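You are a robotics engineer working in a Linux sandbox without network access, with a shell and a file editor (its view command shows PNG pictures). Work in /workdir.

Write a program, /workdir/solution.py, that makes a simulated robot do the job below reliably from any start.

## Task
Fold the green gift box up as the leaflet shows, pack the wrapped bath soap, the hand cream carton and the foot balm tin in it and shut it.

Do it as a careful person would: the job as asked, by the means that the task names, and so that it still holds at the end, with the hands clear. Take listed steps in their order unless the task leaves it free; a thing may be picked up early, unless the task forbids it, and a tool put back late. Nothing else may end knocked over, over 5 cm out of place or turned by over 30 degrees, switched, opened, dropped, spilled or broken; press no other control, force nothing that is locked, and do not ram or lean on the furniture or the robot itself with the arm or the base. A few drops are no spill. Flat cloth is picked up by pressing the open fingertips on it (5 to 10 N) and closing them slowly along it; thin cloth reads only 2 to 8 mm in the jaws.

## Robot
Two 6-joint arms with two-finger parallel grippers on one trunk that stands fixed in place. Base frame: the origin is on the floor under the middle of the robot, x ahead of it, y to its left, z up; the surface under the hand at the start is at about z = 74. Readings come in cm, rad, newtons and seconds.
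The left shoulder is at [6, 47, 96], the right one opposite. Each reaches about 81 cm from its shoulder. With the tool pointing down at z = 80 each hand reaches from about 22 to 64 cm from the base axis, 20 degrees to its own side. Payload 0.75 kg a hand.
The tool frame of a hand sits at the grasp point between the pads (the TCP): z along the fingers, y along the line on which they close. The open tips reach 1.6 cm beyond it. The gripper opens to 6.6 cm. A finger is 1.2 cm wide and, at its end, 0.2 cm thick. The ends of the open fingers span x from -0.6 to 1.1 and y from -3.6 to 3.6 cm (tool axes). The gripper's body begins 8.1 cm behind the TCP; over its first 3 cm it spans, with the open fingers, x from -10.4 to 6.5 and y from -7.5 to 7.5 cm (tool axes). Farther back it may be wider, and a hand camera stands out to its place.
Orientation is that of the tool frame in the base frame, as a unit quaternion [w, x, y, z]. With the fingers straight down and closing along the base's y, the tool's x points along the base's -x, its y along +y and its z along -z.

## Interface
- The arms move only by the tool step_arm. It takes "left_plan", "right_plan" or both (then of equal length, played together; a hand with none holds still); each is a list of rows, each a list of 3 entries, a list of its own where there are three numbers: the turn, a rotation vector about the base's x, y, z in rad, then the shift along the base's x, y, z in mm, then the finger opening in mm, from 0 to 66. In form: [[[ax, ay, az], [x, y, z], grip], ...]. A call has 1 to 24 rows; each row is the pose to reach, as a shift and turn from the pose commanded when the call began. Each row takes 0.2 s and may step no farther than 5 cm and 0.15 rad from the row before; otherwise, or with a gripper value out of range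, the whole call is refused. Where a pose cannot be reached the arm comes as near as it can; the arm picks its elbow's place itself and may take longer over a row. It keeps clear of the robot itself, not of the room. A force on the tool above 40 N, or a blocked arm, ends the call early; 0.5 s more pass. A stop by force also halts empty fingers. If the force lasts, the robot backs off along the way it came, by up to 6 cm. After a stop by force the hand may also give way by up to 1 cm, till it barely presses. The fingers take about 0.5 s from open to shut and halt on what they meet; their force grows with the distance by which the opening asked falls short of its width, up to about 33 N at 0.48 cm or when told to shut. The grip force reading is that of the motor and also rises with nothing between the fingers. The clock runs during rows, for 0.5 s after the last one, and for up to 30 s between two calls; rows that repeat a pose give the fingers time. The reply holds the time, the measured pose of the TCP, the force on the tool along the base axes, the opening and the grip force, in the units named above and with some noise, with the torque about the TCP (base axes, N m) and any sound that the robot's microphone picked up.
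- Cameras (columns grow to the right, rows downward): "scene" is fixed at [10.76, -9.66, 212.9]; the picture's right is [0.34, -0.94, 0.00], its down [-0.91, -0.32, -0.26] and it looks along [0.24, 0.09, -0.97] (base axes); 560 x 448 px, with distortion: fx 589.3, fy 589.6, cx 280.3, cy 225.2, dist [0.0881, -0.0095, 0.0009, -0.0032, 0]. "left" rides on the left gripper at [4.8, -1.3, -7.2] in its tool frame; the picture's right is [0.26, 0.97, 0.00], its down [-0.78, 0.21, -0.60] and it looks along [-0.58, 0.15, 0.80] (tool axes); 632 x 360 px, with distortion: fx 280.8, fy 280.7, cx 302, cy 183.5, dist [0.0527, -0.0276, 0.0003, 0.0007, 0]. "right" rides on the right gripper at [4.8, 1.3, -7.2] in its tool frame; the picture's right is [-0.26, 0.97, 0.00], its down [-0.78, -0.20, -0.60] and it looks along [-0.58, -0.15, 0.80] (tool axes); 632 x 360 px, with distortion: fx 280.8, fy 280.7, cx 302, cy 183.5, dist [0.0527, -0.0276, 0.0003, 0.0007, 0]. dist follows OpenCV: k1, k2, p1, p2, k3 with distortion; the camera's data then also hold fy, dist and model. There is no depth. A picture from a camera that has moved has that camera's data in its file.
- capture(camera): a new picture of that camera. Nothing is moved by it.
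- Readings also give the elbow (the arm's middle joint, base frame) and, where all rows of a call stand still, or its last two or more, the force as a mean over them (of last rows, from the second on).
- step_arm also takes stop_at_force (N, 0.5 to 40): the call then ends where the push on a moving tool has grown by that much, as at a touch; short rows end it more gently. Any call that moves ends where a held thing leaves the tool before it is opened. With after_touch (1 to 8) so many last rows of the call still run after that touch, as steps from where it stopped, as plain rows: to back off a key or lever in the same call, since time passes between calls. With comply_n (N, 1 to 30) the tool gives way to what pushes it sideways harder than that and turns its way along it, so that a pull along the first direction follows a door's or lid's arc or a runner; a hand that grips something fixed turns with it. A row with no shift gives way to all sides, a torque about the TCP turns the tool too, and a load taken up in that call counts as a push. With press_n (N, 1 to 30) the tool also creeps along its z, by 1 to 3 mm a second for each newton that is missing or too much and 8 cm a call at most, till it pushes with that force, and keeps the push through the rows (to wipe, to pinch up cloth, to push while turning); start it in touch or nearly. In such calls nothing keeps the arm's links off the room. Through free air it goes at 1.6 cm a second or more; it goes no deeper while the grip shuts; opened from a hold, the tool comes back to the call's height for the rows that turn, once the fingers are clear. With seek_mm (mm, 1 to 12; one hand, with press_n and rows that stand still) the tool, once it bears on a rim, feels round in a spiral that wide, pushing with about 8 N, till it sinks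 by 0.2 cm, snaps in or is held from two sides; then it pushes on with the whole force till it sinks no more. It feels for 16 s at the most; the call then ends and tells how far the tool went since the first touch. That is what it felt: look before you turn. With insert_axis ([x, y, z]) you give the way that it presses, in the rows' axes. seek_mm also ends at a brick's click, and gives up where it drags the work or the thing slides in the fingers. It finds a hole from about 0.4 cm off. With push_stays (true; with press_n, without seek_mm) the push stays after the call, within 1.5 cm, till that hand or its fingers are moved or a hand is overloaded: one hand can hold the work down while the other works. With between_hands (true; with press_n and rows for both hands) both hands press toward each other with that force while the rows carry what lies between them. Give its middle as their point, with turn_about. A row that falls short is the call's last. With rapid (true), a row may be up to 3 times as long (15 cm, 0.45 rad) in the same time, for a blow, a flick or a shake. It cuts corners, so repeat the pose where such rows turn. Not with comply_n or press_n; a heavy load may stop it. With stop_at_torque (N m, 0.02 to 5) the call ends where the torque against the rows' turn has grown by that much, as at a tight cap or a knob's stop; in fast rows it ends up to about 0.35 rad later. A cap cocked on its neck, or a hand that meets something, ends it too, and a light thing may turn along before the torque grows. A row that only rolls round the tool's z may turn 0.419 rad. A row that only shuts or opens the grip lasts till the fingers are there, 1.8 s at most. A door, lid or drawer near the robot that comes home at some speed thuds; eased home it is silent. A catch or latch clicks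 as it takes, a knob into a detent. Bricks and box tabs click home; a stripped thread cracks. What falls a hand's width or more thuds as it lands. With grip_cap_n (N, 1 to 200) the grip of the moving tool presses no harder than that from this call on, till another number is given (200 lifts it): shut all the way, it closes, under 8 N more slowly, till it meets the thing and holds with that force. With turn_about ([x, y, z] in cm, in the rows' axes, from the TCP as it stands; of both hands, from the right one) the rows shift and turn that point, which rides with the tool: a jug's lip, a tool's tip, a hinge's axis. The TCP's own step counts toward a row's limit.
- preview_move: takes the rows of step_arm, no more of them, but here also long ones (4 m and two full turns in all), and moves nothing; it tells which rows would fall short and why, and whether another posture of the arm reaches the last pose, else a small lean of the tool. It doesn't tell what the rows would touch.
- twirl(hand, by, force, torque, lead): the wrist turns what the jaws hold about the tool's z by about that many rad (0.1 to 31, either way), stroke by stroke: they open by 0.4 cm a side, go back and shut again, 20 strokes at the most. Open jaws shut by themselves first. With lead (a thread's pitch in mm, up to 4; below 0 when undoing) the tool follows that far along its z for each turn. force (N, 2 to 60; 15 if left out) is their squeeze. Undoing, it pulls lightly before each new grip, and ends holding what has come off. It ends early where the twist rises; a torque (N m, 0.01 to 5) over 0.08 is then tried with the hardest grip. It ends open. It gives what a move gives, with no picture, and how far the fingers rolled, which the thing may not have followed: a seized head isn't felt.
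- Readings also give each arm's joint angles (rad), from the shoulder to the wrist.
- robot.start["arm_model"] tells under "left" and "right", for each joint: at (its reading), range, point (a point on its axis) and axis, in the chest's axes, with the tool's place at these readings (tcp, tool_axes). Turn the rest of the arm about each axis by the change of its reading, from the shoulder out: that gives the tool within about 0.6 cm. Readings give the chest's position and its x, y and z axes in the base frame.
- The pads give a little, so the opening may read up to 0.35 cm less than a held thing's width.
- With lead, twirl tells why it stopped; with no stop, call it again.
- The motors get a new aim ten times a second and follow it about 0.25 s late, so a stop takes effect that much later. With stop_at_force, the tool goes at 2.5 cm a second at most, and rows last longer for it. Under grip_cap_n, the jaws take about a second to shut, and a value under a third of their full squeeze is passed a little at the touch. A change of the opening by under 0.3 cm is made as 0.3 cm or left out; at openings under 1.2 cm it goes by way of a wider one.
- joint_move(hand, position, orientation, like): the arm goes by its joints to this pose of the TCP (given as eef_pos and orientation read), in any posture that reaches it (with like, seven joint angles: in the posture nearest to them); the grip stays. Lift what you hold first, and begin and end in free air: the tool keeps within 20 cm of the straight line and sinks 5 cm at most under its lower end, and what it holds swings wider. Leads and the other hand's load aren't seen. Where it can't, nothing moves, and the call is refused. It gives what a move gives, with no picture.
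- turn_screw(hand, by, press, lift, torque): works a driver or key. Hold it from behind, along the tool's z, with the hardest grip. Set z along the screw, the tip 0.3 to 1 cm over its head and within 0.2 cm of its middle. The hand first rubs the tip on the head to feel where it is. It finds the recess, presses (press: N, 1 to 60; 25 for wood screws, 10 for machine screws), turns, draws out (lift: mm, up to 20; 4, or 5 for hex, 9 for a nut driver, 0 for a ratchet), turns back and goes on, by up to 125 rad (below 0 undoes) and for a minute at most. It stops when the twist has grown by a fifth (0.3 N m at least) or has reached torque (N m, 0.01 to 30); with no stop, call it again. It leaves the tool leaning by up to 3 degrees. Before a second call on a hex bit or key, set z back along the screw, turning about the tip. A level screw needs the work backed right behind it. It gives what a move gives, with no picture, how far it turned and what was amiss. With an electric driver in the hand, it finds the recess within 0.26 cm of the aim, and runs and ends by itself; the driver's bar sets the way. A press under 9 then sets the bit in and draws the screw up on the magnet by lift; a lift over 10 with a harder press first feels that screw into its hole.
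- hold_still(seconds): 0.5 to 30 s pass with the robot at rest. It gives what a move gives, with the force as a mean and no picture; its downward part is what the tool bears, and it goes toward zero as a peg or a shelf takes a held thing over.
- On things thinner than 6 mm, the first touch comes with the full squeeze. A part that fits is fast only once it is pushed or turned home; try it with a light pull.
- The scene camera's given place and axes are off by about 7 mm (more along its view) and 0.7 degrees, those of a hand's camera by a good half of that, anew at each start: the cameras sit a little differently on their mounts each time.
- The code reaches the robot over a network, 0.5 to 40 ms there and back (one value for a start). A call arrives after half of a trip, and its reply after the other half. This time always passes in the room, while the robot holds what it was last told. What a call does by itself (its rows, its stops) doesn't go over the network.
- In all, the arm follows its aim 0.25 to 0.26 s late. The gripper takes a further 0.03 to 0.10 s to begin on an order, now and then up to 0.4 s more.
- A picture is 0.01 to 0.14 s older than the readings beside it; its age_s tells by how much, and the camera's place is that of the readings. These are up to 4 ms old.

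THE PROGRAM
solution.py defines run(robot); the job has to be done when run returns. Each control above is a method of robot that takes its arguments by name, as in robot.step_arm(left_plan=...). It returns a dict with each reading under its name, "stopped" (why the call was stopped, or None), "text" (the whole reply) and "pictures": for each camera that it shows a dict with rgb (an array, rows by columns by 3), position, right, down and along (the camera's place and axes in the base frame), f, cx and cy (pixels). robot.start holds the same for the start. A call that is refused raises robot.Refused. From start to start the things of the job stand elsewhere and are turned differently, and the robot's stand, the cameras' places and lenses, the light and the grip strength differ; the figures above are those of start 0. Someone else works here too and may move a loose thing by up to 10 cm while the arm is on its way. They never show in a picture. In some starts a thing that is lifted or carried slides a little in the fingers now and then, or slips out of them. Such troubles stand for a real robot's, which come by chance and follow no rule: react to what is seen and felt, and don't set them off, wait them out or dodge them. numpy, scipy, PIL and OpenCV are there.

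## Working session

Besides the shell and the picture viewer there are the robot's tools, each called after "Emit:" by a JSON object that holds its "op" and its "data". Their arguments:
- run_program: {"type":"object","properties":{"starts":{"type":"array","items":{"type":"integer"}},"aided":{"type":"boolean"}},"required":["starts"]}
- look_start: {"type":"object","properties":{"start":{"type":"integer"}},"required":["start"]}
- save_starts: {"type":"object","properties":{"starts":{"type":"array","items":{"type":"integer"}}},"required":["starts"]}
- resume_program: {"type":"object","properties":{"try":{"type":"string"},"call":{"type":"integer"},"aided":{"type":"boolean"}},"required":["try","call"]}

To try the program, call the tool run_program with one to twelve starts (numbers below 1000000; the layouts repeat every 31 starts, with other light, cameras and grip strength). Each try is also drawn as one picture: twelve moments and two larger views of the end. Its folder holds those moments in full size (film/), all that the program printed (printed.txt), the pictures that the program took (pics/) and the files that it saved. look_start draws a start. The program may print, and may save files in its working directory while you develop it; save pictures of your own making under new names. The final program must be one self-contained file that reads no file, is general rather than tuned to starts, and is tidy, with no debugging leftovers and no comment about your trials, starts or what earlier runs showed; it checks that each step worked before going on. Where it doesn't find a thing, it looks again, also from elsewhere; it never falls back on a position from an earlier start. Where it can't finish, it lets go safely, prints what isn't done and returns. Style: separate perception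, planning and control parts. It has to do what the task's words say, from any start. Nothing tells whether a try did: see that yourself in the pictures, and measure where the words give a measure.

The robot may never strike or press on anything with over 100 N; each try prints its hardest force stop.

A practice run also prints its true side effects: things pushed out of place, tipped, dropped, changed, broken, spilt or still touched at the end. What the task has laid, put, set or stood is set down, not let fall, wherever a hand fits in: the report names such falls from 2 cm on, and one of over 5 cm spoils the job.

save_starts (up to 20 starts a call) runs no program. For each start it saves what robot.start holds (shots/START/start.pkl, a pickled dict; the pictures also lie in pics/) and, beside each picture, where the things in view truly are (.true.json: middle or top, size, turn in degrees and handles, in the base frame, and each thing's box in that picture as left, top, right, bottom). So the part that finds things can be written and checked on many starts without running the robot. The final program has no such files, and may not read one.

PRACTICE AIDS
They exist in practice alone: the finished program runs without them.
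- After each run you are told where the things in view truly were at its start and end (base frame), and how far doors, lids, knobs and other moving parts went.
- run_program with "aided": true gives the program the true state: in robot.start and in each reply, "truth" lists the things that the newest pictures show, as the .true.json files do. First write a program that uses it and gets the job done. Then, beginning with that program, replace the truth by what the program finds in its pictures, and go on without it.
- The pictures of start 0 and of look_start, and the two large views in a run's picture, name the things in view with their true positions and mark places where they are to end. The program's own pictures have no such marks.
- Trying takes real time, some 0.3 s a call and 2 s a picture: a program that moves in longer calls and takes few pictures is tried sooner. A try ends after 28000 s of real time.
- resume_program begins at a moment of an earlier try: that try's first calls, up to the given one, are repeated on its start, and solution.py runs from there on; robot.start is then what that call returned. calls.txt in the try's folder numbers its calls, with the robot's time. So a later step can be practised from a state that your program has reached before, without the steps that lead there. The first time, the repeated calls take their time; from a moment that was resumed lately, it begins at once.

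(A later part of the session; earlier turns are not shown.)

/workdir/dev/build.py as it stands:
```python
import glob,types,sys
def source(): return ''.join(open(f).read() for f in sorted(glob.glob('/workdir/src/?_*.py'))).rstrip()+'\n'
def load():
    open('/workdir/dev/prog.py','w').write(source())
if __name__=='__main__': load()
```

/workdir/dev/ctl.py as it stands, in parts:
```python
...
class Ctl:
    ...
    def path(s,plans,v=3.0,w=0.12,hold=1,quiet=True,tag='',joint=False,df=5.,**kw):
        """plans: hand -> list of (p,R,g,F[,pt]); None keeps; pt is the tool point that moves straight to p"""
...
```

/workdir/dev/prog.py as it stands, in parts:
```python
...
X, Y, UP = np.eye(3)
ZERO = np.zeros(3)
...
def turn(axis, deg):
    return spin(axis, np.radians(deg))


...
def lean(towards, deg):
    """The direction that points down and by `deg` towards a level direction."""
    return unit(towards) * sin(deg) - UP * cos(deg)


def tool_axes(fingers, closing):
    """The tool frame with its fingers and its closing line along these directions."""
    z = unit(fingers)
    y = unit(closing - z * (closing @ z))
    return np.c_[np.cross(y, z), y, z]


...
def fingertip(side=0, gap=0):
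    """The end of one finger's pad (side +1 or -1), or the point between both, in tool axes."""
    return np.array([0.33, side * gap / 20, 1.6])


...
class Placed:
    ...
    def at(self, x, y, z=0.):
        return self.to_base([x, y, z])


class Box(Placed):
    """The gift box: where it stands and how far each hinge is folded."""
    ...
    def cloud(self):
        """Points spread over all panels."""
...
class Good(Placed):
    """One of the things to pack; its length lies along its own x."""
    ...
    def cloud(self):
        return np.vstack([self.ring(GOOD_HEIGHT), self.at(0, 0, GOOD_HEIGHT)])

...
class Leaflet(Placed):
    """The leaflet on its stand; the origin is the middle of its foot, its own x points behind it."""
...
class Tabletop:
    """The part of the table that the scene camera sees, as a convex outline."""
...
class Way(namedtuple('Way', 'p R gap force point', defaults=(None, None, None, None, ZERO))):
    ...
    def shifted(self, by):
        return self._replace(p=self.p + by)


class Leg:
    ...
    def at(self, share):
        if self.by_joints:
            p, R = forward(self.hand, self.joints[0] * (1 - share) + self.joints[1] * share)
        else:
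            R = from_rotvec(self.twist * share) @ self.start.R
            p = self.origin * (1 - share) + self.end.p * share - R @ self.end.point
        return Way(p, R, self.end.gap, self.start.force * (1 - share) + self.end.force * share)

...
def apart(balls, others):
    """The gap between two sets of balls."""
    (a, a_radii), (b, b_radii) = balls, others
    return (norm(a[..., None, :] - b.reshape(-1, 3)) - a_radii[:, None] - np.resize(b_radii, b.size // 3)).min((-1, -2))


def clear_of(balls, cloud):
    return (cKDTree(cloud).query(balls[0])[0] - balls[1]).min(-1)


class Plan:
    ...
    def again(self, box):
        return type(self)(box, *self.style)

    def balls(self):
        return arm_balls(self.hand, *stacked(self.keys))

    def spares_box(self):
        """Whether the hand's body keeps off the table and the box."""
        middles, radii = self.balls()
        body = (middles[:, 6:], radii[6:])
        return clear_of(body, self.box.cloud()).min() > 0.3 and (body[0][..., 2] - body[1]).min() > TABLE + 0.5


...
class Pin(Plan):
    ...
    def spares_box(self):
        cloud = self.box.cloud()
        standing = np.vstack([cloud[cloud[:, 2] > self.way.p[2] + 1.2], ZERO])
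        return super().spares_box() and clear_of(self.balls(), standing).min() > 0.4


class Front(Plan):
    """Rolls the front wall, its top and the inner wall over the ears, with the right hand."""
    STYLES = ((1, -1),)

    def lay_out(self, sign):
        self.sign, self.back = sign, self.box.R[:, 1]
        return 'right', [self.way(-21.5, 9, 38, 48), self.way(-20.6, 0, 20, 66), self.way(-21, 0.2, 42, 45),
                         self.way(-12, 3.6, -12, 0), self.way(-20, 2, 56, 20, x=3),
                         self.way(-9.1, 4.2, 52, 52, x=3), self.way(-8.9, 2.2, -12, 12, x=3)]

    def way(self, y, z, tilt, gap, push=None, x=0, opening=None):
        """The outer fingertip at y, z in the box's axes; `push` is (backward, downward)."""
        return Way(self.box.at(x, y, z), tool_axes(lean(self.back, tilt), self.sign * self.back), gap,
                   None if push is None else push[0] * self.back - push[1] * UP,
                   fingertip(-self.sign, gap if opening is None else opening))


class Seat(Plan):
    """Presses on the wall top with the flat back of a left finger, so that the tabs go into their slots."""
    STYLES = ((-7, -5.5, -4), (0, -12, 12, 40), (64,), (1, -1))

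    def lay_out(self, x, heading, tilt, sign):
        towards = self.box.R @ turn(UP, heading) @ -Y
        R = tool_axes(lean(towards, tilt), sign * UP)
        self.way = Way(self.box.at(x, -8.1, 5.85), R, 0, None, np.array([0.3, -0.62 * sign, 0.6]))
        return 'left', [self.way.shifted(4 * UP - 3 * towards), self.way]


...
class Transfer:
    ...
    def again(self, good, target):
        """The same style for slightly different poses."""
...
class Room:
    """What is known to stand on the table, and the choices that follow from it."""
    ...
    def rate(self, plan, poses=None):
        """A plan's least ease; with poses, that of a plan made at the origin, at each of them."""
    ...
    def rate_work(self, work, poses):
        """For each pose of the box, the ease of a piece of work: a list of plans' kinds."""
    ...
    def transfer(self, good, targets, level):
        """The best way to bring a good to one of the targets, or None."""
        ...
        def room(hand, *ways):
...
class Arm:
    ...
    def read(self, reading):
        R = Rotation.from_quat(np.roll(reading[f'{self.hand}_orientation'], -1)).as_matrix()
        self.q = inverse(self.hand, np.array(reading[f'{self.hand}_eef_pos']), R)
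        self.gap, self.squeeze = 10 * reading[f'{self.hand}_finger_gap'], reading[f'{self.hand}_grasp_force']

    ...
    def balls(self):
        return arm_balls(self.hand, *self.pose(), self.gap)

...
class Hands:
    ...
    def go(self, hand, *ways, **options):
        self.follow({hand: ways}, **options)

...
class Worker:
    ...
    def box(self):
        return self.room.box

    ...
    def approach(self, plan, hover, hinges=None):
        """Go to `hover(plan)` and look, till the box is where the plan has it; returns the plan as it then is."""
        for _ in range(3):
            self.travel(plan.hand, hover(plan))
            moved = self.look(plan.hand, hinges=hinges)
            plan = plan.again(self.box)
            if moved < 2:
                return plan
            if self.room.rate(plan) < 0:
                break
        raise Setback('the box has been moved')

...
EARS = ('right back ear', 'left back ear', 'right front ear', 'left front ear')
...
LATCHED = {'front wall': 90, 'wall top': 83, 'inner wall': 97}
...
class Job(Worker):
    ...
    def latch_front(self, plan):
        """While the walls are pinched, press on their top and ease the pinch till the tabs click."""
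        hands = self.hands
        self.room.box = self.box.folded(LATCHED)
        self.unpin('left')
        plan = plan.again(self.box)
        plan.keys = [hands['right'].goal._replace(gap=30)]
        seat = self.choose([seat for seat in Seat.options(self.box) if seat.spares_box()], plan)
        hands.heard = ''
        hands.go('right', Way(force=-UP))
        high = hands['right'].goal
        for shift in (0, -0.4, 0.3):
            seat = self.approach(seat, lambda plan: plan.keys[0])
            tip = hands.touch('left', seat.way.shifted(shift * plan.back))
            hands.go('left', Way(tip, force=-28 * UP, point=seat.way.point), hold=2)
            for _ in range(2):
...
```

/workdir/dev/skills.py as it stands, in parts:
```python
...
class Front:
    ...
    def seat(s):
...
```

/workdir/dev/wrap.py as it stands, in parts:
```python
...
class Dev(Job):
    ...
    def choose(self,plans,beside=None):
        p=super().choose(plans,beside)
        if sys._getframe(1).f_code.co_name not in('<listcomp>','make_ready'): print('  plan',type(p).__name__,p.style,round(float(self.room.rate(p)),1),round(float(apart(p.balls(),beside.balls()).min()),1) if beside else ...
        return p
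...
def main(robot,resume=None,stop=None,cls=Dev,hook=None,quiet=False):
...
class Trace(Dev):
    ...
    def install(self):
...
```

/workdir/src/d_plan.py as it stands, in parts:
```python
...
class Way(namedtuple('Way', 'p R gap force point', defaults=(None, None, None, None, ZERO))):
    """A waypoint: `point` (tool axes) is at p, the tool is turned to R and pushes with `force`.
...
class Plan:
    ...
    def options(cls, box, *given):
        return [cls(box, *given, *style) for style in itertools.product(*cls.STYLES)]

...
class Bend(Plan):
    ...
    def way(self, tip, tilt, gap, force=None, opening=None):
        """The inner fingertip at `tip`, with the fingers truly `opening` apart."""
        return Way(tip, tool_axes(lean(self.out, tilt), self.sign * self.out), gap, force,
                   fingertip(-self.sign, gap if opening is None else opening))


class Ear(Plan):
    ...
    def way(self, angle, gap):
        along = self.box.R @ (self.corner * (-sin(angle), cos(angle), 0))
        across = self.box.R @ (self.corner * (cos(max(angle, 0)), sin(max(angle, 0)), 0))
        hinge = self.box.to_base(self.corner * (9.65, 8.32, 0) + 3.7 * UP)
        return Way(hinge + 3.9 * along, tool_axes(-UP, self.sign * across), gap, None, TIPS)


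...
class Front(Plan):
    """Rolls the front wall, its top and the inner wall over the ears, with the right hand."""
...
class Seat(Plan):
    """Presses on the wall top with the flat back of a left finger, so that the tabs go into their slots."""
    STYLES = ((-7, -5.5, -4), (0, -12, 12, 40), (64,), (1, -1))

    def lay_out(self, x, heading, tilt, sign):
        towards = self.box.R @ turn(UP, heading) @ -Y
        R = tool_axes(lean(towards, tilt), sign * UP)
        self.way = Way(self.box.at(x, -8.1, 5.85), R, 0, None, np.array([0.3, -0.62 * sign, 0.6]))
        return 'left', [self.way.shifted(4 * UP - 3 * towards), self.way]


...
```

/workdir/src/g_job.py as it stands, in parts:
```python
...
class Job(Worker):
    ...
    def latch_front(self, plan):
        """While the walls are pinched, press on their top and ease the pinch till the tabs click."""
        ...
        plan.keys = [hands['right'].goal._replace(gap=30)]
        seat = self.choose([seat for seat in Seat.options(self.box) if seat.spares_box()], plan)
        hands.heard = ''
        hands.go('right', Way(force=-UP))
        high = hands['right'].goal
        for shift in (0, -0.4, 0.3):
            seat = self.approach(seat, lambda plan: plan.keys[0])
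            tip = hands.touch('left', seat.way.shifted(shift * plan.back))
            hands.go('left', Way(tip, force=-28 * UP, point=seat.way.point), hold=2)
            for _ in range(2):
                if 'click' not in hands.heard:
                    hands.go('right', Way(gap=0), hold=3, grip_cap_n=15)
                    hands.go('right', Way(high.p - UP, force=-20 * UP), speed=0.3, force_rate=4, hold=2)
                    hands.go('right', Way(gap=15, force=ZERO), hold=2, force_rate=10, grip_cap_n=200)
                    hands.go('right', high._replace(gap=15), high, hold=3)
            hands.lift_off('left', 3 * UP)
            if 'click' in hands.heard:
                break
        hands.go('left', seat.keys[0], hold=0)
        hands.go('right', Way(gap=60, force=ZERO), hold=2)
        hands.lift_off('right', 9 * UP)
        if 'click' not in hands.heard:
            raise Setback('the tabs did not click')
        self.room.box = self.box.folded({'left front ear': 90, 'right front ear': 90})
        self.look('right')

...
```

```bash
cd /workdir; python3 - <<'E'
s=open('src/d_plan.py').read()
s=s.replace("np.array([0.3, -0.62 * sign, 0.6])","np.array([0.3, -0.95 * sign, -0.3])")
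s=s.replace("STYLES = ((-7, -5.5, -4), (0, -12, 12, 40), (64,), (1, -1))","STYLES = ((-7.5, -6), (0, 15, 30, 45), (64,), (1, -1))")
open('src/d_plan.py','w').write(s)
s=open('src/g_job.py').read()
s=s.replace("force=-28 * UP, point=seat.way.point","force=-25 * UP, point=seat.way.point")
s=s.replace("""                    hands.go('right', Way(gap=15, force=ZERO), hold=2, force_rate=10, grip_cap_n=200)
                    hands.go('right', high._replace(gap=15), high, hold=3)
""","""                    hands.go('right', Way(gap=15, force=ZERO), hold=2, force_rate=10, grip_cap_n=200)
                    hands.go('right', high._replace(gap=15), hold=2)
""")
s=s.replace("""            if 'click' in hands.heard:
                break
        hands.go('left', seat.keys[0], hold=0)""","""            if 'click' in hands.heard:
                break
            hands.go('right', Way(gap=0), hold=3)
        hands.go('left', seat.keys[0], hold=0)""")
open('src/g_job.py','w').write(s)
E
python3 dev/build.py
cat > solution.py <<'E'
import sys; sys.path.insert(0,'/workdir/dev')
from wrap import *
def hook(J):
    T.install(J); J.latch_front(J.choose(Front.options(J.box)))
class T(Trace):
    who=('roll_front','latch_front'); cam='left'; show=('front wall','wall top','inner wall')
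def run(robot): main(robot,resume=(83,346),cls=T,hook=hook)
E
```

```text
(no output)
```

Emit:
{"op": "resume_program", "data": {"try": "083_start26", "call": 346, "aided": true}}

```text
start 26: the program ran to its end; ended at 622 s after 28 calls; force stops 0; side effects: none; picture: runs/090_start26/film.png
truly, at the start (base frame, cm): green gift box middle [43.5, 16.5, 74.1], turned 0.0 degrees; wrapped bath soap middle [48.9, -17.0, 75.1], turned -152.0 degrees; green gift box inside top [43.5, 16.7, 74.3], turned 0.0 degrees; hand cream carton middle [35.0, -32.4, 75.1], turned 73.0 degrees; foot balm tin middle [38.2, -21.6, 75.1], turned 2.0 degrees; green gift box left front ear middle [31.2, 5.3, 74.1], turned to -0.0 degrees (shut 90.0, open 0.0); green gift box left side middle [31.2, 16.6, 74.1], turned to 0.0 degrees (shut 90.0, open 0.0); green gift box front wall middle [43.5, 5.2, 74.1], turned to -0.0 degrees (shut 90.0, open 0.0); green gift box wall top middle [43.4, 2.2, 74.1], turned to -0.0 degrees (shut 90.0, open 0.0); green gift box inner wall middle [43.4, -0.8, 74.1], turned to -0.0 degrees (shut 90.0, open 0.0); green gift box left back ear middle [31.3, 27.9, 74.1], turned to 0.0 degrees (shut 90.0, open 0.0); green gift box back wall middle [43.6, 27.8, 74.1], turned to -0.0 degrees (shut 90.0, open 0.0); green gift box right front ear middle [55.8, 5.1, 74.1], turned to -0.0 degrees (shut 90.0, open 0.0); green gift box right side middle [55.9, 16.4, 74.1], turned to 0.0 degrees (shut 90.0, open 0.0); green gift box right back ear middle [55.9, 27.7, 74.1], turned to 0.0 degrees (shut 90.0, open 0.0); green gift box left lid wing middle [32.5, 39.1, 74.1], turned to 0.0 degrees (shut 90.0, open 0.0)
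truly, at the end (base frame, cm): green gift box middle [38.5, 0.8, 74.2], turned -10.0 degrees; wrapped bath soap middle [45.2, -37.6, 75.1], turned -180.0 degrees; green gift box inside top [38.5, 1.0, 74.3], turned -10.0 degrees; hand cream carton middle [31.1, -43.7, 75.1], turned 0.0 degrees; foot balm tin middle [59.1, -37.3, 75.1], turned -98.0 degrees; green gift box wall top middle [37.1, -7.4, 79.5], turned to 86.1 degrees (shut 90.0, open 0.0); green gift box left front ear middle [30.4, -6.3, 76.8], turned to 89.6 degrees (shut 90.0, open 0.0); green gift box inner wall middle [37.2, -7.0, 76.9], turned to 93.1 degrees (shut 90.0, open 0.0); green gift box front wall middle [37.0, -7.8, 76.8], turned to 89.5 degrees (shut 90.0, open 0.0); green gift box left side middle [28.9, 2.4, 76.8], turned to 89.1 degrees (shut 90.0, open 0.0); green gift box right side middle [48.0, -0.8, 76.8], turned to 89.1 degrees (shut 90.0, open 0.0); green gift box right back ear middle [46.5, 7.9, 76.9], turned to 89.0 degrees (shut 90.0, open 0.0); green gift box back wall middle [40.3, 12.0, 74.2], turned to -0.0 degrees (shut 90.0, open 0.0); green gift box left lid wing middle [31.1, 24.8, 74.2], turned to 0.1 degrees (shut 90.0, open 0.0); green gift box lid middle [42.1, 22.6, 74.1], turned to 0.0 degrees (shut 90.0, open 0.0); green gift box right lid wing middle [53.3, 21.1, 74.2], turned to 0.4 degrees (shut 90.0, open 0.0)
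truly, parts that move: green gift box left front ear turns from 90 (shut) to 0 (open) degrees: -0 at the start, -0 to 89.9 on the way, 89.6 at the end; green gift box left side turns from 90 (shut) to 0 (open) degrees: 0 at the start, 0 to 89.1 on the way, 89.1 at the end; green gift box front wall turns from 90 (shut) to 0 (open) degrees: -0 at the start, -0 to 90.4 on the way, 89.5 at the end; green gift box wall top turns from 90 (shut) to 0 (open) degrees: -0 at the start, -0 to 86.2 on the way, 86.1 at the end; green gift box inner wall turns from 90 (shut) to 0 (open) degrees: -0 at the start, -0 to 115.6 on the way, 93.1 at the end; green gift box left back ear turns from 90 (shut) to 0 (open) degrees: 0 at the start, 0 to 88.9 on the way, 88.9 at the end; green gift box back wall turns from 90 (shut) to 0 (open) degrees: -0 at the start, -0.4 to -0 on the way, -0 at the end; green gift box right front ear turns from 90 (shut) to 0 (open) degrees: -0 at the start, -0 to 89.8 on the way, 89.8 at the end
  plan Front (1,) 6.5 
  plan Seat (-7.5, 45, 64, -1) 0.2 3.6
      #349 L1952 r +[ 1.66 -7.52  2.31] -[ 1.67 -8.35  2.31] g8/0/25 F[-2 -2  3] T[38.4   0.8  -9.45] fw=90 wt=64 iw=116
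  #353 approach l [ 39.1   0.3 -10.2] e[ 0.7 -0.5 -0.9]  trim[-0.4  0.5  0. ]1.0 w0.024
      #358 L1957 l +[-5.91 -9.49  5.95] -[-5.91 -9.49  5.95] g0/0/19 F[ 0  0 27] T[38.4   0.8  -9.39] fw=90 wt=65 iw=115
      #360 L1960 r +[ 2.28 -7.62  2.24] -[ 2.29 -8.48  2.24] g9/0/16 F[-1 -1  1] T[38.4   0.8  -9.39] fw=90 wt=69 iw=111
    !361 ['heard: click, click']
      #362 L1961 r +[ 2.36 -7.66  0.89] -[ 2.36 -8.56  0.88] g9/0/14 F[ 0  1 21] T[38.4   0.8  -9.52] fw=90 wt=85 iw=96
      #364 L1962 r +[ 2.47 -7.17  0.72] -[ 2.48 -8.65  0.72] g15/15/0 F[ 0  0 -2] T[38.5   0.8  -9.59] fw=90 wt=86 iw=93
      #366 L1963 r +[ 2.6  -7.04  1.86] -[ 2.61 -8.52  1.85] g15/15/0 F[ 5  4 -2] T[38.4   0.8  -9.53] fw=90 wt=86 iw=93
      #369 L1968 l +[-8.14 -7.68 10.21] -[-8.14 -7.68 10.21] g0/0/19 F[ 1 -5 -3] T[38.5   0.8  -9.48] fw=90 wt=86 iw=93
      #371 L1969 r +[ 2.61 -5.    1.95] -[  2.67 -10.98   1.94] g60/60/0 F[ 2  1 -3] T[38.5   0.8  -9.48] fw=90 wt=86 iw=93
  #374 latch_front r [ 39.1   0.3 -10.3] e[ 0.6 -0.5 -0.9]  trim[-0.2  0.   0.3]0.9 w0.005
travel err [0.5 0.5 0.5] [-0.3  0.2 -0.4]
#374 [17s] fw=90 iw=93 lbe=89 lfe=90 ls=89 rbe=89 rfe=90 rs=89 wt=86
```

```bash
cd /workdir; cat > tmp/seat.py <<'E'
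import sys,pickle; sys.path.insert(0,'/workdir/dev')
from prog import *
np.set_printoptions(precision=1,suppress=True,linewidth=200)
ang={'left side':90,'right side':90,**{e:90 for e in EARS},**LATCHED}
b=Box(38.5,1,-5,ang); room=Room(); room.leaflet=Leaflet(300,0,0)
class T:
    def inside(s,p): return p[...,0]*0+9
room.table=T()
poses=np.array([(x,y,a) for x in range(32,50,2) for y in range(-8,20,2) for a in range(-30,31,10)],float)
fr={sg:room.rate(Front(Box(),sg),poses)>1.5 for sg in (1,-1)}; print({k:v.sum() for k,v in fr.items()},len(poses))
for st in itertools.product((-7.5,),(-10,0,15,30,45,60),(64,),(1,-1)):
    o=Seat(b,*st); m,r=o.balls(); idx=[2,5,*range(6,len(r))]; out=[]
    for sg in (1,-1):
        for ln in (0,20):
            f=Front(b,sg); w=f.way(-8.85,1.3,0,30,x=3); f.keys=[w._replace(R=turn(b.R[:,1],ln)@w.R)]
            out.append(apart(o.balls(),f.balls()).min())
    ok=room.rate(Seat(Box(),*st),poses)>1.5
    print(st,np.array(out),'box',round(clear_of((m[:,idx],r[idx]),b.cloud()).min(),1),ok.sum(),(ok&fr[1]).sum(),(ok&fr[-1]).sum())
E
python3 tmp/seat.py
```

```text
{1: np.int64(284), -1: np.int64(0)} 882
(-7.5, -10, 64, 1) [ 1.4  3.1 -1.9  1.5] box 0.3 589 140 0
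(-7.5, -10, 64, -1) [-4.3 -1.6 -4.3 -2.6] box 1.1 834 247 0
(-7.5, 0, 64, 1) [ 2.1  4.4 -1.6  2.1] box -0.7 487 114 0
(-7.5, 0, 64, -1) [-2.1  0.5 -2.6 -0.4] box 0.3 706 211 0
(-7.5, 15, 64, 1) [ 2.8  6.4 -1.2  3. ] box -1.5 353 74 0
(-7.5, 15, 64, -1) [ 1.2  3.9 -1.6  2.3] box -2.0 567 159 0
(-7.5, 30, 64, 1) [ 3.5  7.2 -0.8  3.8] box -0.7 255 46 0
(-7.5, 30, 64, -1) [ 2.7  6.4 -1.2  3.1] box -0.8 458 106 0
(-7.5, 45, 64, 1) [ 4.   7.7 -0.5  4.4] box -0.4 201 33 0
(-7.5, 45, 64, -1) [ 3.3  7.1 -0.8  3.9] box -0.6 312 57 0
(-7.5, 60, 64, 1) [ 4.1  7.7 -0.2  4.8] box -0.0 121 11 0
(-7.5, 60, 64, -1) [ 3.7  7.4 -0.4  4.5] box -0.3 181 29 0
```

```bash
cd /workdir; cat >> tmp/seat.py <<'E'
print()
later=room.rate_work([(Pin,'left',(0,3,CARD))],poses)>1.5
for px,ln in ((3,0),(3,8),(3,15),(3,22),(4.5,0),(4.5,8)):
    def fk(bb):
        f=Front(bb,1); w=f.way(-8.85,1.3,0,20,x=px); return f,w._replace(R=turn(bb.R[:,1],ln)@w.R)
    f,w=fk(Box()); f.keys.append(w); okf=(room.rate(f,poses)>1.5)&later
    f,w=fk(b); f.keys=[w]; tot=np.zeros(len(poses),bool); L=[]
    for st in itertools.product((-7.5,-6.5,-5.5,-4.5),(-10,0,10,20,30,40,50),(60,),(1,-1)):
        o=Seat(b,*st); m,r=o.balls(); idx=[2,5,*range(6,len(r))]
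        ap=apart(o.balls(),f.balls()).min(); cl=clear_of((m[:,idx],r[idx]),b.cloud()).min()
        if ap>2.3 and cl>-0.5:
            ok=(room.rate(Seat(Box(),*st),poses)>1.5)&okf; tot|=ok; L.append((int(ok.sum()),st[0],st[1],st[3],round(float(ap),1),round(float(cl),1)))
    print(px,ln,okf.sum(),tot.sum(),sorted(L)[::-1][:6], poses[tot].mean(0))
E
python3 tmp/seat.py | tail -6
```

```text
3 0 280 99 [(71, -7.5, 40, -1, 2.9, -0.4), (58, -6.5, 50, -1, 2.3, -0.4), (47, -7.5, 50, -1, 3.3, -0.2), (47, -7.5, 30, 1, 3.3, -0.3), (45, -6.5, 30, 1, 2.3, -0.3), (38, -6.5, 40, 1, 2.6, -0.4)] [43.4 -3.8 -9.1]
3 8 269 126 [(105, -6.5, 0, 1, 2.6, 0.3), (71, -6.5, 40, -1, 3.4, -0.3), (67, -7.5, 40, -1, 4.4, -0.4), (56, -6.5, 50, -1, 3.8, -0.4), (54, -5.5, 50, -1, 2.8, -0.1), (45, -7.5, 50, -1, 4.8, -0.2)] [42.2 -3.6 -8.3]
3 15 230 126 [(105, -7.5, -10, 1, 2.5, 0.5), (100, -5.5, 0, 1, 2.9, 1.3), (94, -6.5, 0, 1, 3.3, 0.3), (91, -4.5, 10, 1, 2.4, 0.6), (81, -5.5, 10, 1, 3.3, -0.4), (64, -6.5, 40, -1, 4.7, -0.3)] [41.3 -3.6 -9.2]
3 22 185 143 [(132, -6.5, 10, -1, 2.3, -0.4), (122, -4.5, 20, -1, 3.0, -0.0), (94, -4.5, 0, 1, 3.0, 2.0), (85, -6.5, -10, 1, 2.7, 1.3), (84, -7.5, -10, 1, 3.3, 0.5), (82, -5.5, 0, 1, 3.5, 1.3)] [39.  -3.  -9.2]
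4.5 0 280 134 [(111, -6.5, 0, 1, 2.6, 0.3), (75, -6.5, 40, -1, 3.4, -0.3), (71, -7.5, 40, -1, 4.4, -0.4), (58, -6.5, 50, -1, 3.8, -0.4), (57, -5.5, 50, -1, 2.8, -0.1), (47, -7.5, 50, -1, 4.8, -0.2)] [42.3 -3.5 -6.8]
4.5 8 251 141 [(114, -7.5, -10, 1, 2.5, 0.5), (109, -5.5, 0, 1, 2.9, 1.3), (103, -6.5, 0, 1, 3.3, 0.3), (101, -4.5, 10, 1, 2.5, 0.6), (90, -5.5, 10, 1, 3.5, -0.4), (69, -6.5, 40, -1, 4.9, -0.3)] [41.4 -3.5 -7.4]
```

```bash
cd /workdir; python3 - <<'E'
s=open('src/d_plan.py').read()
a=s.index('    STYLES = ((-7.5, -6), (0, 15, 30, 45), (64,), (1, -1))'); b=s.index("        self.way = Way(self.box.at(x, -8.1, 5.85)")
s=s[:a]+'''    STYLES = (((-6.3, 0, 1), (-7.2, -8, 1), (-7, 40, -1)),)

    def lay_out(self, style):
        x, heading, sign = style
        towards = self.box.R @ turn(UP, heading) @ -Y
        R = tool_axes(lean(towards, 61), sign * UP)
'''+s[b:]
a=s.index('class Front(Plan):'); b=s.index("class Seat")
s=s[:a]+'''class Front(Plan):
    """Rolls the front wall, its top and the inner wall over the ears, with the right hand."""

    def lay_out(self):
        self.back = self.box.R[:, 1]
        return 'right', [self.way(-21.5, 9, 38, 48), self.way(-20.6, 0, 20, 66), self.way(-21, 0.2, 42, 45),
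                         self.way(-12, 3.6, -12, 0), self.rolling(-20, 2, 56, 20), self.rolling(-9.1, 4.2, 52, 52),
                         self.rolling(-8.9, 2.2, -12, 12)]

    def way(self, y, z, tilt, gap, push=None, opening=None):
        """The outer fingertip at y, z in the box's axes; `push` is (backward, downward)."""
        return Way(self.box.at(0, y, z), tool_axes(lean(self.back, tilt), self.back), gap,
                   None if push is None else push[0] * self.back - push[1] * UP,
                   fingertip(-1, gap if opening is None else opening))

    def rolling(self, y, z, tilt, gap, push=None):
        """Like `way`, but off the middle and, when upright, leaning away from the left hand."""
        way = self.way(y, z, tilt, gap, push).shifted(3.3 * self.box.R[:, 0])
        return way._replace(R=turn(self.back, np.interp(tilt, [5, 30], [12, 0])) @ way.R)


'''+s[b:]
open('src/d_plan.py','w').write(s)
import re
s=open('src/g_job.py').read()
s=re.sub(r'plan\.way\(((?:[^()]|\([^()]*\))*?), x=3\)',r'plan.rolling(\1)',s)
s=s.replace("self.choose([seat for seat in Seat.options(self.box) if seat.spares_box()], plan)","self.choose(Seat.options(self.box))")
s=s.replace("""        plan = plan.again(self.box)
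        plan.keys = [hands['right'].goal._replace(gap=30)]
""","")
s=s.replace("""                    hands.go('right', Way(gap=15, force=ZERO), hold=2, force_rate=10, grip_cap_n=200)
                    hands.go('right', high._replace(gap=15), hold=2)
""","""                    hands.go('right', Way(gap=15, force=ZERO), high._replace(gap=15), force_rate=10, grip_cap_n=200)
""")
s=s.replace('"""While the walls are pinched, press on their top and ease the pinch till the tabs click."""','"""Press on the wall top and stroke the pinched walls downward till the tabs click."""')
open('src/g_job.py','w').write(s)
E
grep -n "rolling" src/g_job.py | cut -c1-150; python3 dev/build.py
cat > solution.py <<'E'
import sys; sys.path.insert(0,'/workdir/dev')
from wrap import *
def run(robot): main(robot,quiet=True)
E
cat > tmp/reach.py <<'E'
import sys,pickle; sys.path.insert(0,'/workdir/dev')
from prog import *
np.set_printoptions(precision=1,suppress=True,linewidth=200)
L=pickle.load(open('/workdir/tmp/layouts.pkl','rb'))
for k,(bp,outl,lf,goods) in L.items():
    room=Room(); room.box=Box(*bp); room.leaflet=Leaflet(*lf); room.table=Tabletop.__new__(Tabletop); room.table.outline=outl
    room.goods={n:Good(n,*p) for n,p in goods.items()}
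    for n,g in room.goods.items():
        t=room.transfer(g,[g],0)
        if t is None or t.style[2]>20 or t.hand=='left': print(k,n,g.pose,t and t.style)
E
python3 tmp/reach.py
```

```text
192:        hands.go('right', plan.rolling(-21.5, 7, 48, 20), plan.rolling(-20.5, 2.6, 56, 20),
193:                 plan.rolling(-18.5, 2.1, 56, 20), *[plan.rolling(-18.5, 2.1, 56, gap) for gap in (29, 38, 48)])
198:        hands.go('right', *[plan.rolling(*key[:4], key[4:]) for key in between(keys, 6)], grip_cap_n=200)
200:            hands.go('right', plan.rolling(-8.85 + arm.gap / 20, 2.3, tilt, 0, (2, 0)), hold=3)
0 soap [ 64. -24.  92.] None
1 soap [ 62.7 -11.3 172. ] None
1 tin [ 52.   -3.4 112. ] None
2 soap [  66.   -12.6 -178. ] None
4 tin [ 57.9 -15.3 105. ] ('right', -1, 24)
10 carton [ 23.7 -12.9 -51. ] None
13 soap [ 64.1 -19.5  84. ] ('right', 1, 44)
13 tin [61.6 -8.4  7. ] ('right', 1, 34)
15 soap [ 25.7 -20.5 105. ] ('right', 1, 34)
19 tin [ 69.4 -21.6 115. ] None
20 soap [ 63.6 -14.8 -74. ] None
21 tin [ 22.7  -7.4 -27. ] None
22 soap [56.9 -2.6 55. ] ('right', 1, 34)
24 soap [ 23.6 -19.4 116. ] ('right', 1, 44)
25 tin [  53.4    2.3 -116. ] None
30 soap [ 54.3  -8.6 -16. ] ('right', 1, 24)
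```

```bash
cd /workdir; ls; wc -l src/*.py; ls runs | tail -5; cat solution.py; cat dev/wrap.py
```

```text
dev
pics
runs
shots
solution.py
src
start0
tmp
    94 src/a_head.py
   256 src/b_model.py
   431 src/c_see.py
   487 src/d_plan.py
   195 src/e_control.py
   281 src/f_skills.py
   380 src/g_job.py
  2124 total
086_start26
087_start26
088_start26
089_start26
090_start26
import sys; sys.path.insert(0,'/workdir/dev')
from wrap import *
def run(robot): main(robot,quiet=True)
"""dev wrapper: logging, truth comparison, checkpoints"""
import sys,pickle,glob,time,traceback,re; sys.path.insert(0,'/workdir/dev')
import numpy as np, prog, model
from prog import *
np.set_printoptions(precision=1,suppress=True,linewidth=220)
def ab(k): return ''.join(w[0] for w in k.split())
NAMES={'soap':'wrapped bath soap','carton':'hand cream carton','tin':'foot balm tin'}
class Spy:
    def __init__(s,robot): s.r=robot; s.start=robot.start; s.Refused=robot.Refused; s.n=0; s.truth={}; s.note(robot.start); s.pics=[]; s.job=None; s.verbose=False
    def note(s,r):
        for t in r.get('truth',[]) or []: s.truth[t['name'].replace('green gift box ','')]=dict(t,n=s.n)
    def __getattr__(s,tool):
        def f(**kw):
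            r=getattr(s.r,tool)(**kw); s.n+=1; s.note(r)
            if tool!='capture': s.last=r
            ex=[l for l in r['text'].split('\n') if not l.startswith(('t:','left_','right_','chest','left joints','right joints','stops so')) and l.strip()]
            ex=[e for e in ex if 'held thing left' not in e]
            if ex and tool!='capture': print(f'    !{s.n}',[e[:110] for e in ex])
            if tool=='capture':
                c=kw['camera']; J=s.job
                p=dict(r['pictures'][c]); s.pics.append(dict(n=s.n,cam=c,pic=p,truth=dict(s.truth),tag='',state=pickle.dumps((J.eyes,J.room,J.hands.arms))))
            return r
        return f
    def tbox(s):
        if 'green gift box' not in s.truth: return None
        b=model.true_box(s.truth); return Box(*b.c[:2],np.degrees(b.a),{k:v for k,v in b.ang.items() if k!='floor'})
    def angles(s): return ' '.join(f"{ab(k)}={t['now']:.0f}" for k,t in sorted(s.truth.items()) if 'now' in t and abs(t['now'])>1.5)
class Dev(Job):
    def look(self,*hands,hinges=None,drift=0.8):
        S=self.hands.robot; t0=time.process_time()
        try: return super().look(*hands,hinges=hinges,drift=drift)
        finally:
            T=S.tbox(); b=self.box; who=sys._getframe(1).f_code.co_name
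            for e in S.pics[-1-len(hands):]: e['tag']=who; e['box']=b; e['hinges']=hinges; e['drift']=drift
            o=f'  #{S.n} {who} {"".join(h[0] for h in hands)} {b.pose}'
            if T: o+=f' e{b.pose-T.pose} '+' '.join(f'{ab(k)}={b.angles[k]:.0f}/{T.angles[k]:.0f}' for k in hinges or {})
            else: o+=' '+' '.join(f'{ab(k)}={b.angles[k]:.0f}' for k in hinges or {})
            for h in hands:
                a=self.hands[h]; p,R=forward(h,a.q+a.offsets); p2,R2=a.pose(); o+=f' trim{p2-p}{np.degrees(norm(to_rotvec(R2@R.T))):.1f}'
            print(o+f' w{prog.WRONG[-1]:.3f}')
    def spot_goods(self,views,names):
        m=super().spot_goods(views,names); S=self.hands.robot; o=''
        for n in names:
            if n in m: o+=f' {n}:-'; continue
            g=self.room.goods[n]; t=S.truth.get(NAMES[n]); o+=f' {n}{g.pose}'
            if t: d=g.pose-np.r_[t['centre'][:2],t['yaw']]; d[2]=wrap(d[2],180)*(n!='tin'); o+=f"e{d} z{t['centre'][2]} t{t['tilt']}"
        if names: print(f'  #{S.n} goods'+o)
        return m
    def move_box(self,plan,poses):
        print('  move',type(plan).__name__,plan.style,poses[0],'->',poses[-1]); return super().move_box(plan,poses)
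    def choose(self,plans,beside=None):
        p=super().choose(plans,beside)
        if sys._getframe(1).f_code.co_name not in('<listcomp>','make_ready'): print('  plan',type(p).__name__,p.style,round(float(self.room.rate(p)),1),round(float(apart(p.balls(),beside.balls()).min()),1) if beside else '')
        return p
    def peek(self,tag,cam='scene'):
        S=self.hands.robot; self.hands.capture(cam); S.pics[-1]['tag']=tag; T=S.tbox(); o=f'    #{S.n} {tag} '+S.angles()
        if T:
            o+=f' {T.pose}'
            for h in HANDS:
                a=self.hands[h]
                if not self.parked(h): o+=f" {h[0]}{T.to_local(a.at(TIPS))} g{a.gap:.0f}/{a.squeeze:.0f} F{np.array(S.last[h+'_wrist_force']).round().astype(int)}"
        print(o)
ERR=[]
_bear=Hands.take_bearings
def bear(s,hand):
    a=s[hand]; e=a.pose()[0]-a.goal.p; ERR.append(e)
    if norm(e)>1.2: print('    bearings',hand,e)
    _bear(s,hand)
Hands.take_bearings=bear
prog.WRONG=[0]
_tb=prog.track_box
def tb(*a):
    r=_tb(*a); prog.WRONG.append(r[1]); return r
prog.track_box=tb
def main(robot,resume=None,stop=None,cls=Dev,hook=None,quiet=False):
    S=Spy(robot); marks={}; first=0
    if resume:
        d=sorted(glob.glob(f'/workdir/runs/{resume[0]:03d}_*'))
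        d=[x for x in d if len(resume)<3 or x.endswith(f'start{resume[2]}')][0]
        marks=pickle.load(open(d+'/marks.pkl','rb')); first=resume[1]
        if first>20:
            e=[e for e in pickle.load(open(d+'/log2.pkl','rb')) if e['n']==first][0]; S.n=first; first=max(k for k,v in marks.items() if v[0]<=S.n)
            st=pickle.loads(e['state']); st[1].box=e.get('box',st[1].box); blob=pickle.dumps((*st,e['truth'],pickle.loads(marks[first][1])[4]))
        else: S.n,blob=marks[first]
        marks={k:v for k,v in marks.items() if k<=first}
        job=cls.__new__(cls); job.hands=Hands.__new__(Hands); job.hands.robot=S; job.hands.heard=''
        job.eyes,job.room,job.hands.arms,truth,extra=pickle.loads(blob); job.__dict__.update(extra); S.truth={**truth,**S.truth}
    else: job=cls(S)
    S.job=job; t0=time.time()
    for k,v in dict(loose={},packed=set()).items(): job.__dict__.setdefault(k,v)
    import builtins; P=builtins.print; logf=open('log.txt','w')
    if quiet: builtins.print=lambda *a,**k:P(*a,**{**k,'file':logf,'flush':True})
    try:
        if hook: return hook(job)
        for i,(words,step) in enumerate(list(job.steps(robot.start.get('pictures')))):
            if i<first: continue
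            marks[i]=(S.n,pickle.dumps((job.eyes,job.room,job.hands.arms,S.truth,{k:v for k,v in job.__dict__.items() if k not in('eyes','room','hands')})))
            if stop is not None and i>=stop: break
            print(f'== {i} #{S.n} {words} [{time.time()-t0:.0f}s] {S.angles()}')
            job.persist(step)
            if i==1: print('  offsets',*[np.degrees(job.room.offsets[h]) for h in HANDS],'leaflet',job.room.leaflet.pose,'box e',job.box.pose-S.tbox().pose if S.tbox() else '')
        else: print('DONE',end=' ')
    except Exception as e:
        print('FAILED',repr(e)); 
        if not isinstance(e,Trouble): print(traceback.format_exc()[-1500:])
    finally:
        if ERR: print('travel err',np.percentile(norm(np.array(ERR)),[50,90,100]),np.mean(ERR,0))
        print(f'#{S.n} [{time.time()-t0:.0f}s]',S.angles()); pickle.dump(marks,open('marks.pkl','wb'))
        for e in S.pics: e['pic']['rgb']=cv2.imencode('.png',np.asarray(e['pic']['rgb']))[1]
        pickle.dump(S.pics,open('log2.pkl','wb'))
        if quiet:
            builtins.print=P; logf.close(); L=open('log.txt').read().split('\n'); step=''
            for l in L:
                if l.startswith('=='): step=l.split()[1]
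                if l.startswith(('Trying','FAILED')): print(step,l[:110])
            print(L[-2])
class Trace(Dev):
    """prints state after each go() made from the named functions"""
    who=('bend_once',); cam=None
    def install(self):
        H=self.hands; f0=H.follow; S=H.robot; me=self
        def follow(plans,**kw):
            f0(plans,**kw)
            fr=sys._getframe(1); names=[]
            while fr and len(names)<4: names.append((fr.f_code.co_name,fr.f_lineno)); fr=fr.f_back
            hit=[n for n in names[:2] if n[0] in me.who]
            if hit and 'settle' not in [n[0] for n in names] and 'travel' not in [n[0] for n in names]:
                h=list(plans)[0]; a=H[h]; H.capture(me.cam or h); S.pics[-1]['tag']=f'{hit[0][0]}:{hit[0][1]}'
                b=me.box; np.set_printoptions(precision=2)
                print(f"      #{S.n} L{hit[0][1]} {h[0]} +{b.to_local(a.at(fingertip(1,a.gap)))} -{b.to_local(a.at(fingertip(-1,a.gap)))} g{a.gap:.0f}/{a.goal.gap:.0f}/{a.squeeze:.0f} F{np.array(S.last[h+'_wrist_force']).round().astype(int)} T{S.tbox().pose} "+' '.join(f"{ab(k)}={S.truth[k]['now']:.0f}" for k in me.show)); np.set_printoptions(precision=1)
        H.follow=follow
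```

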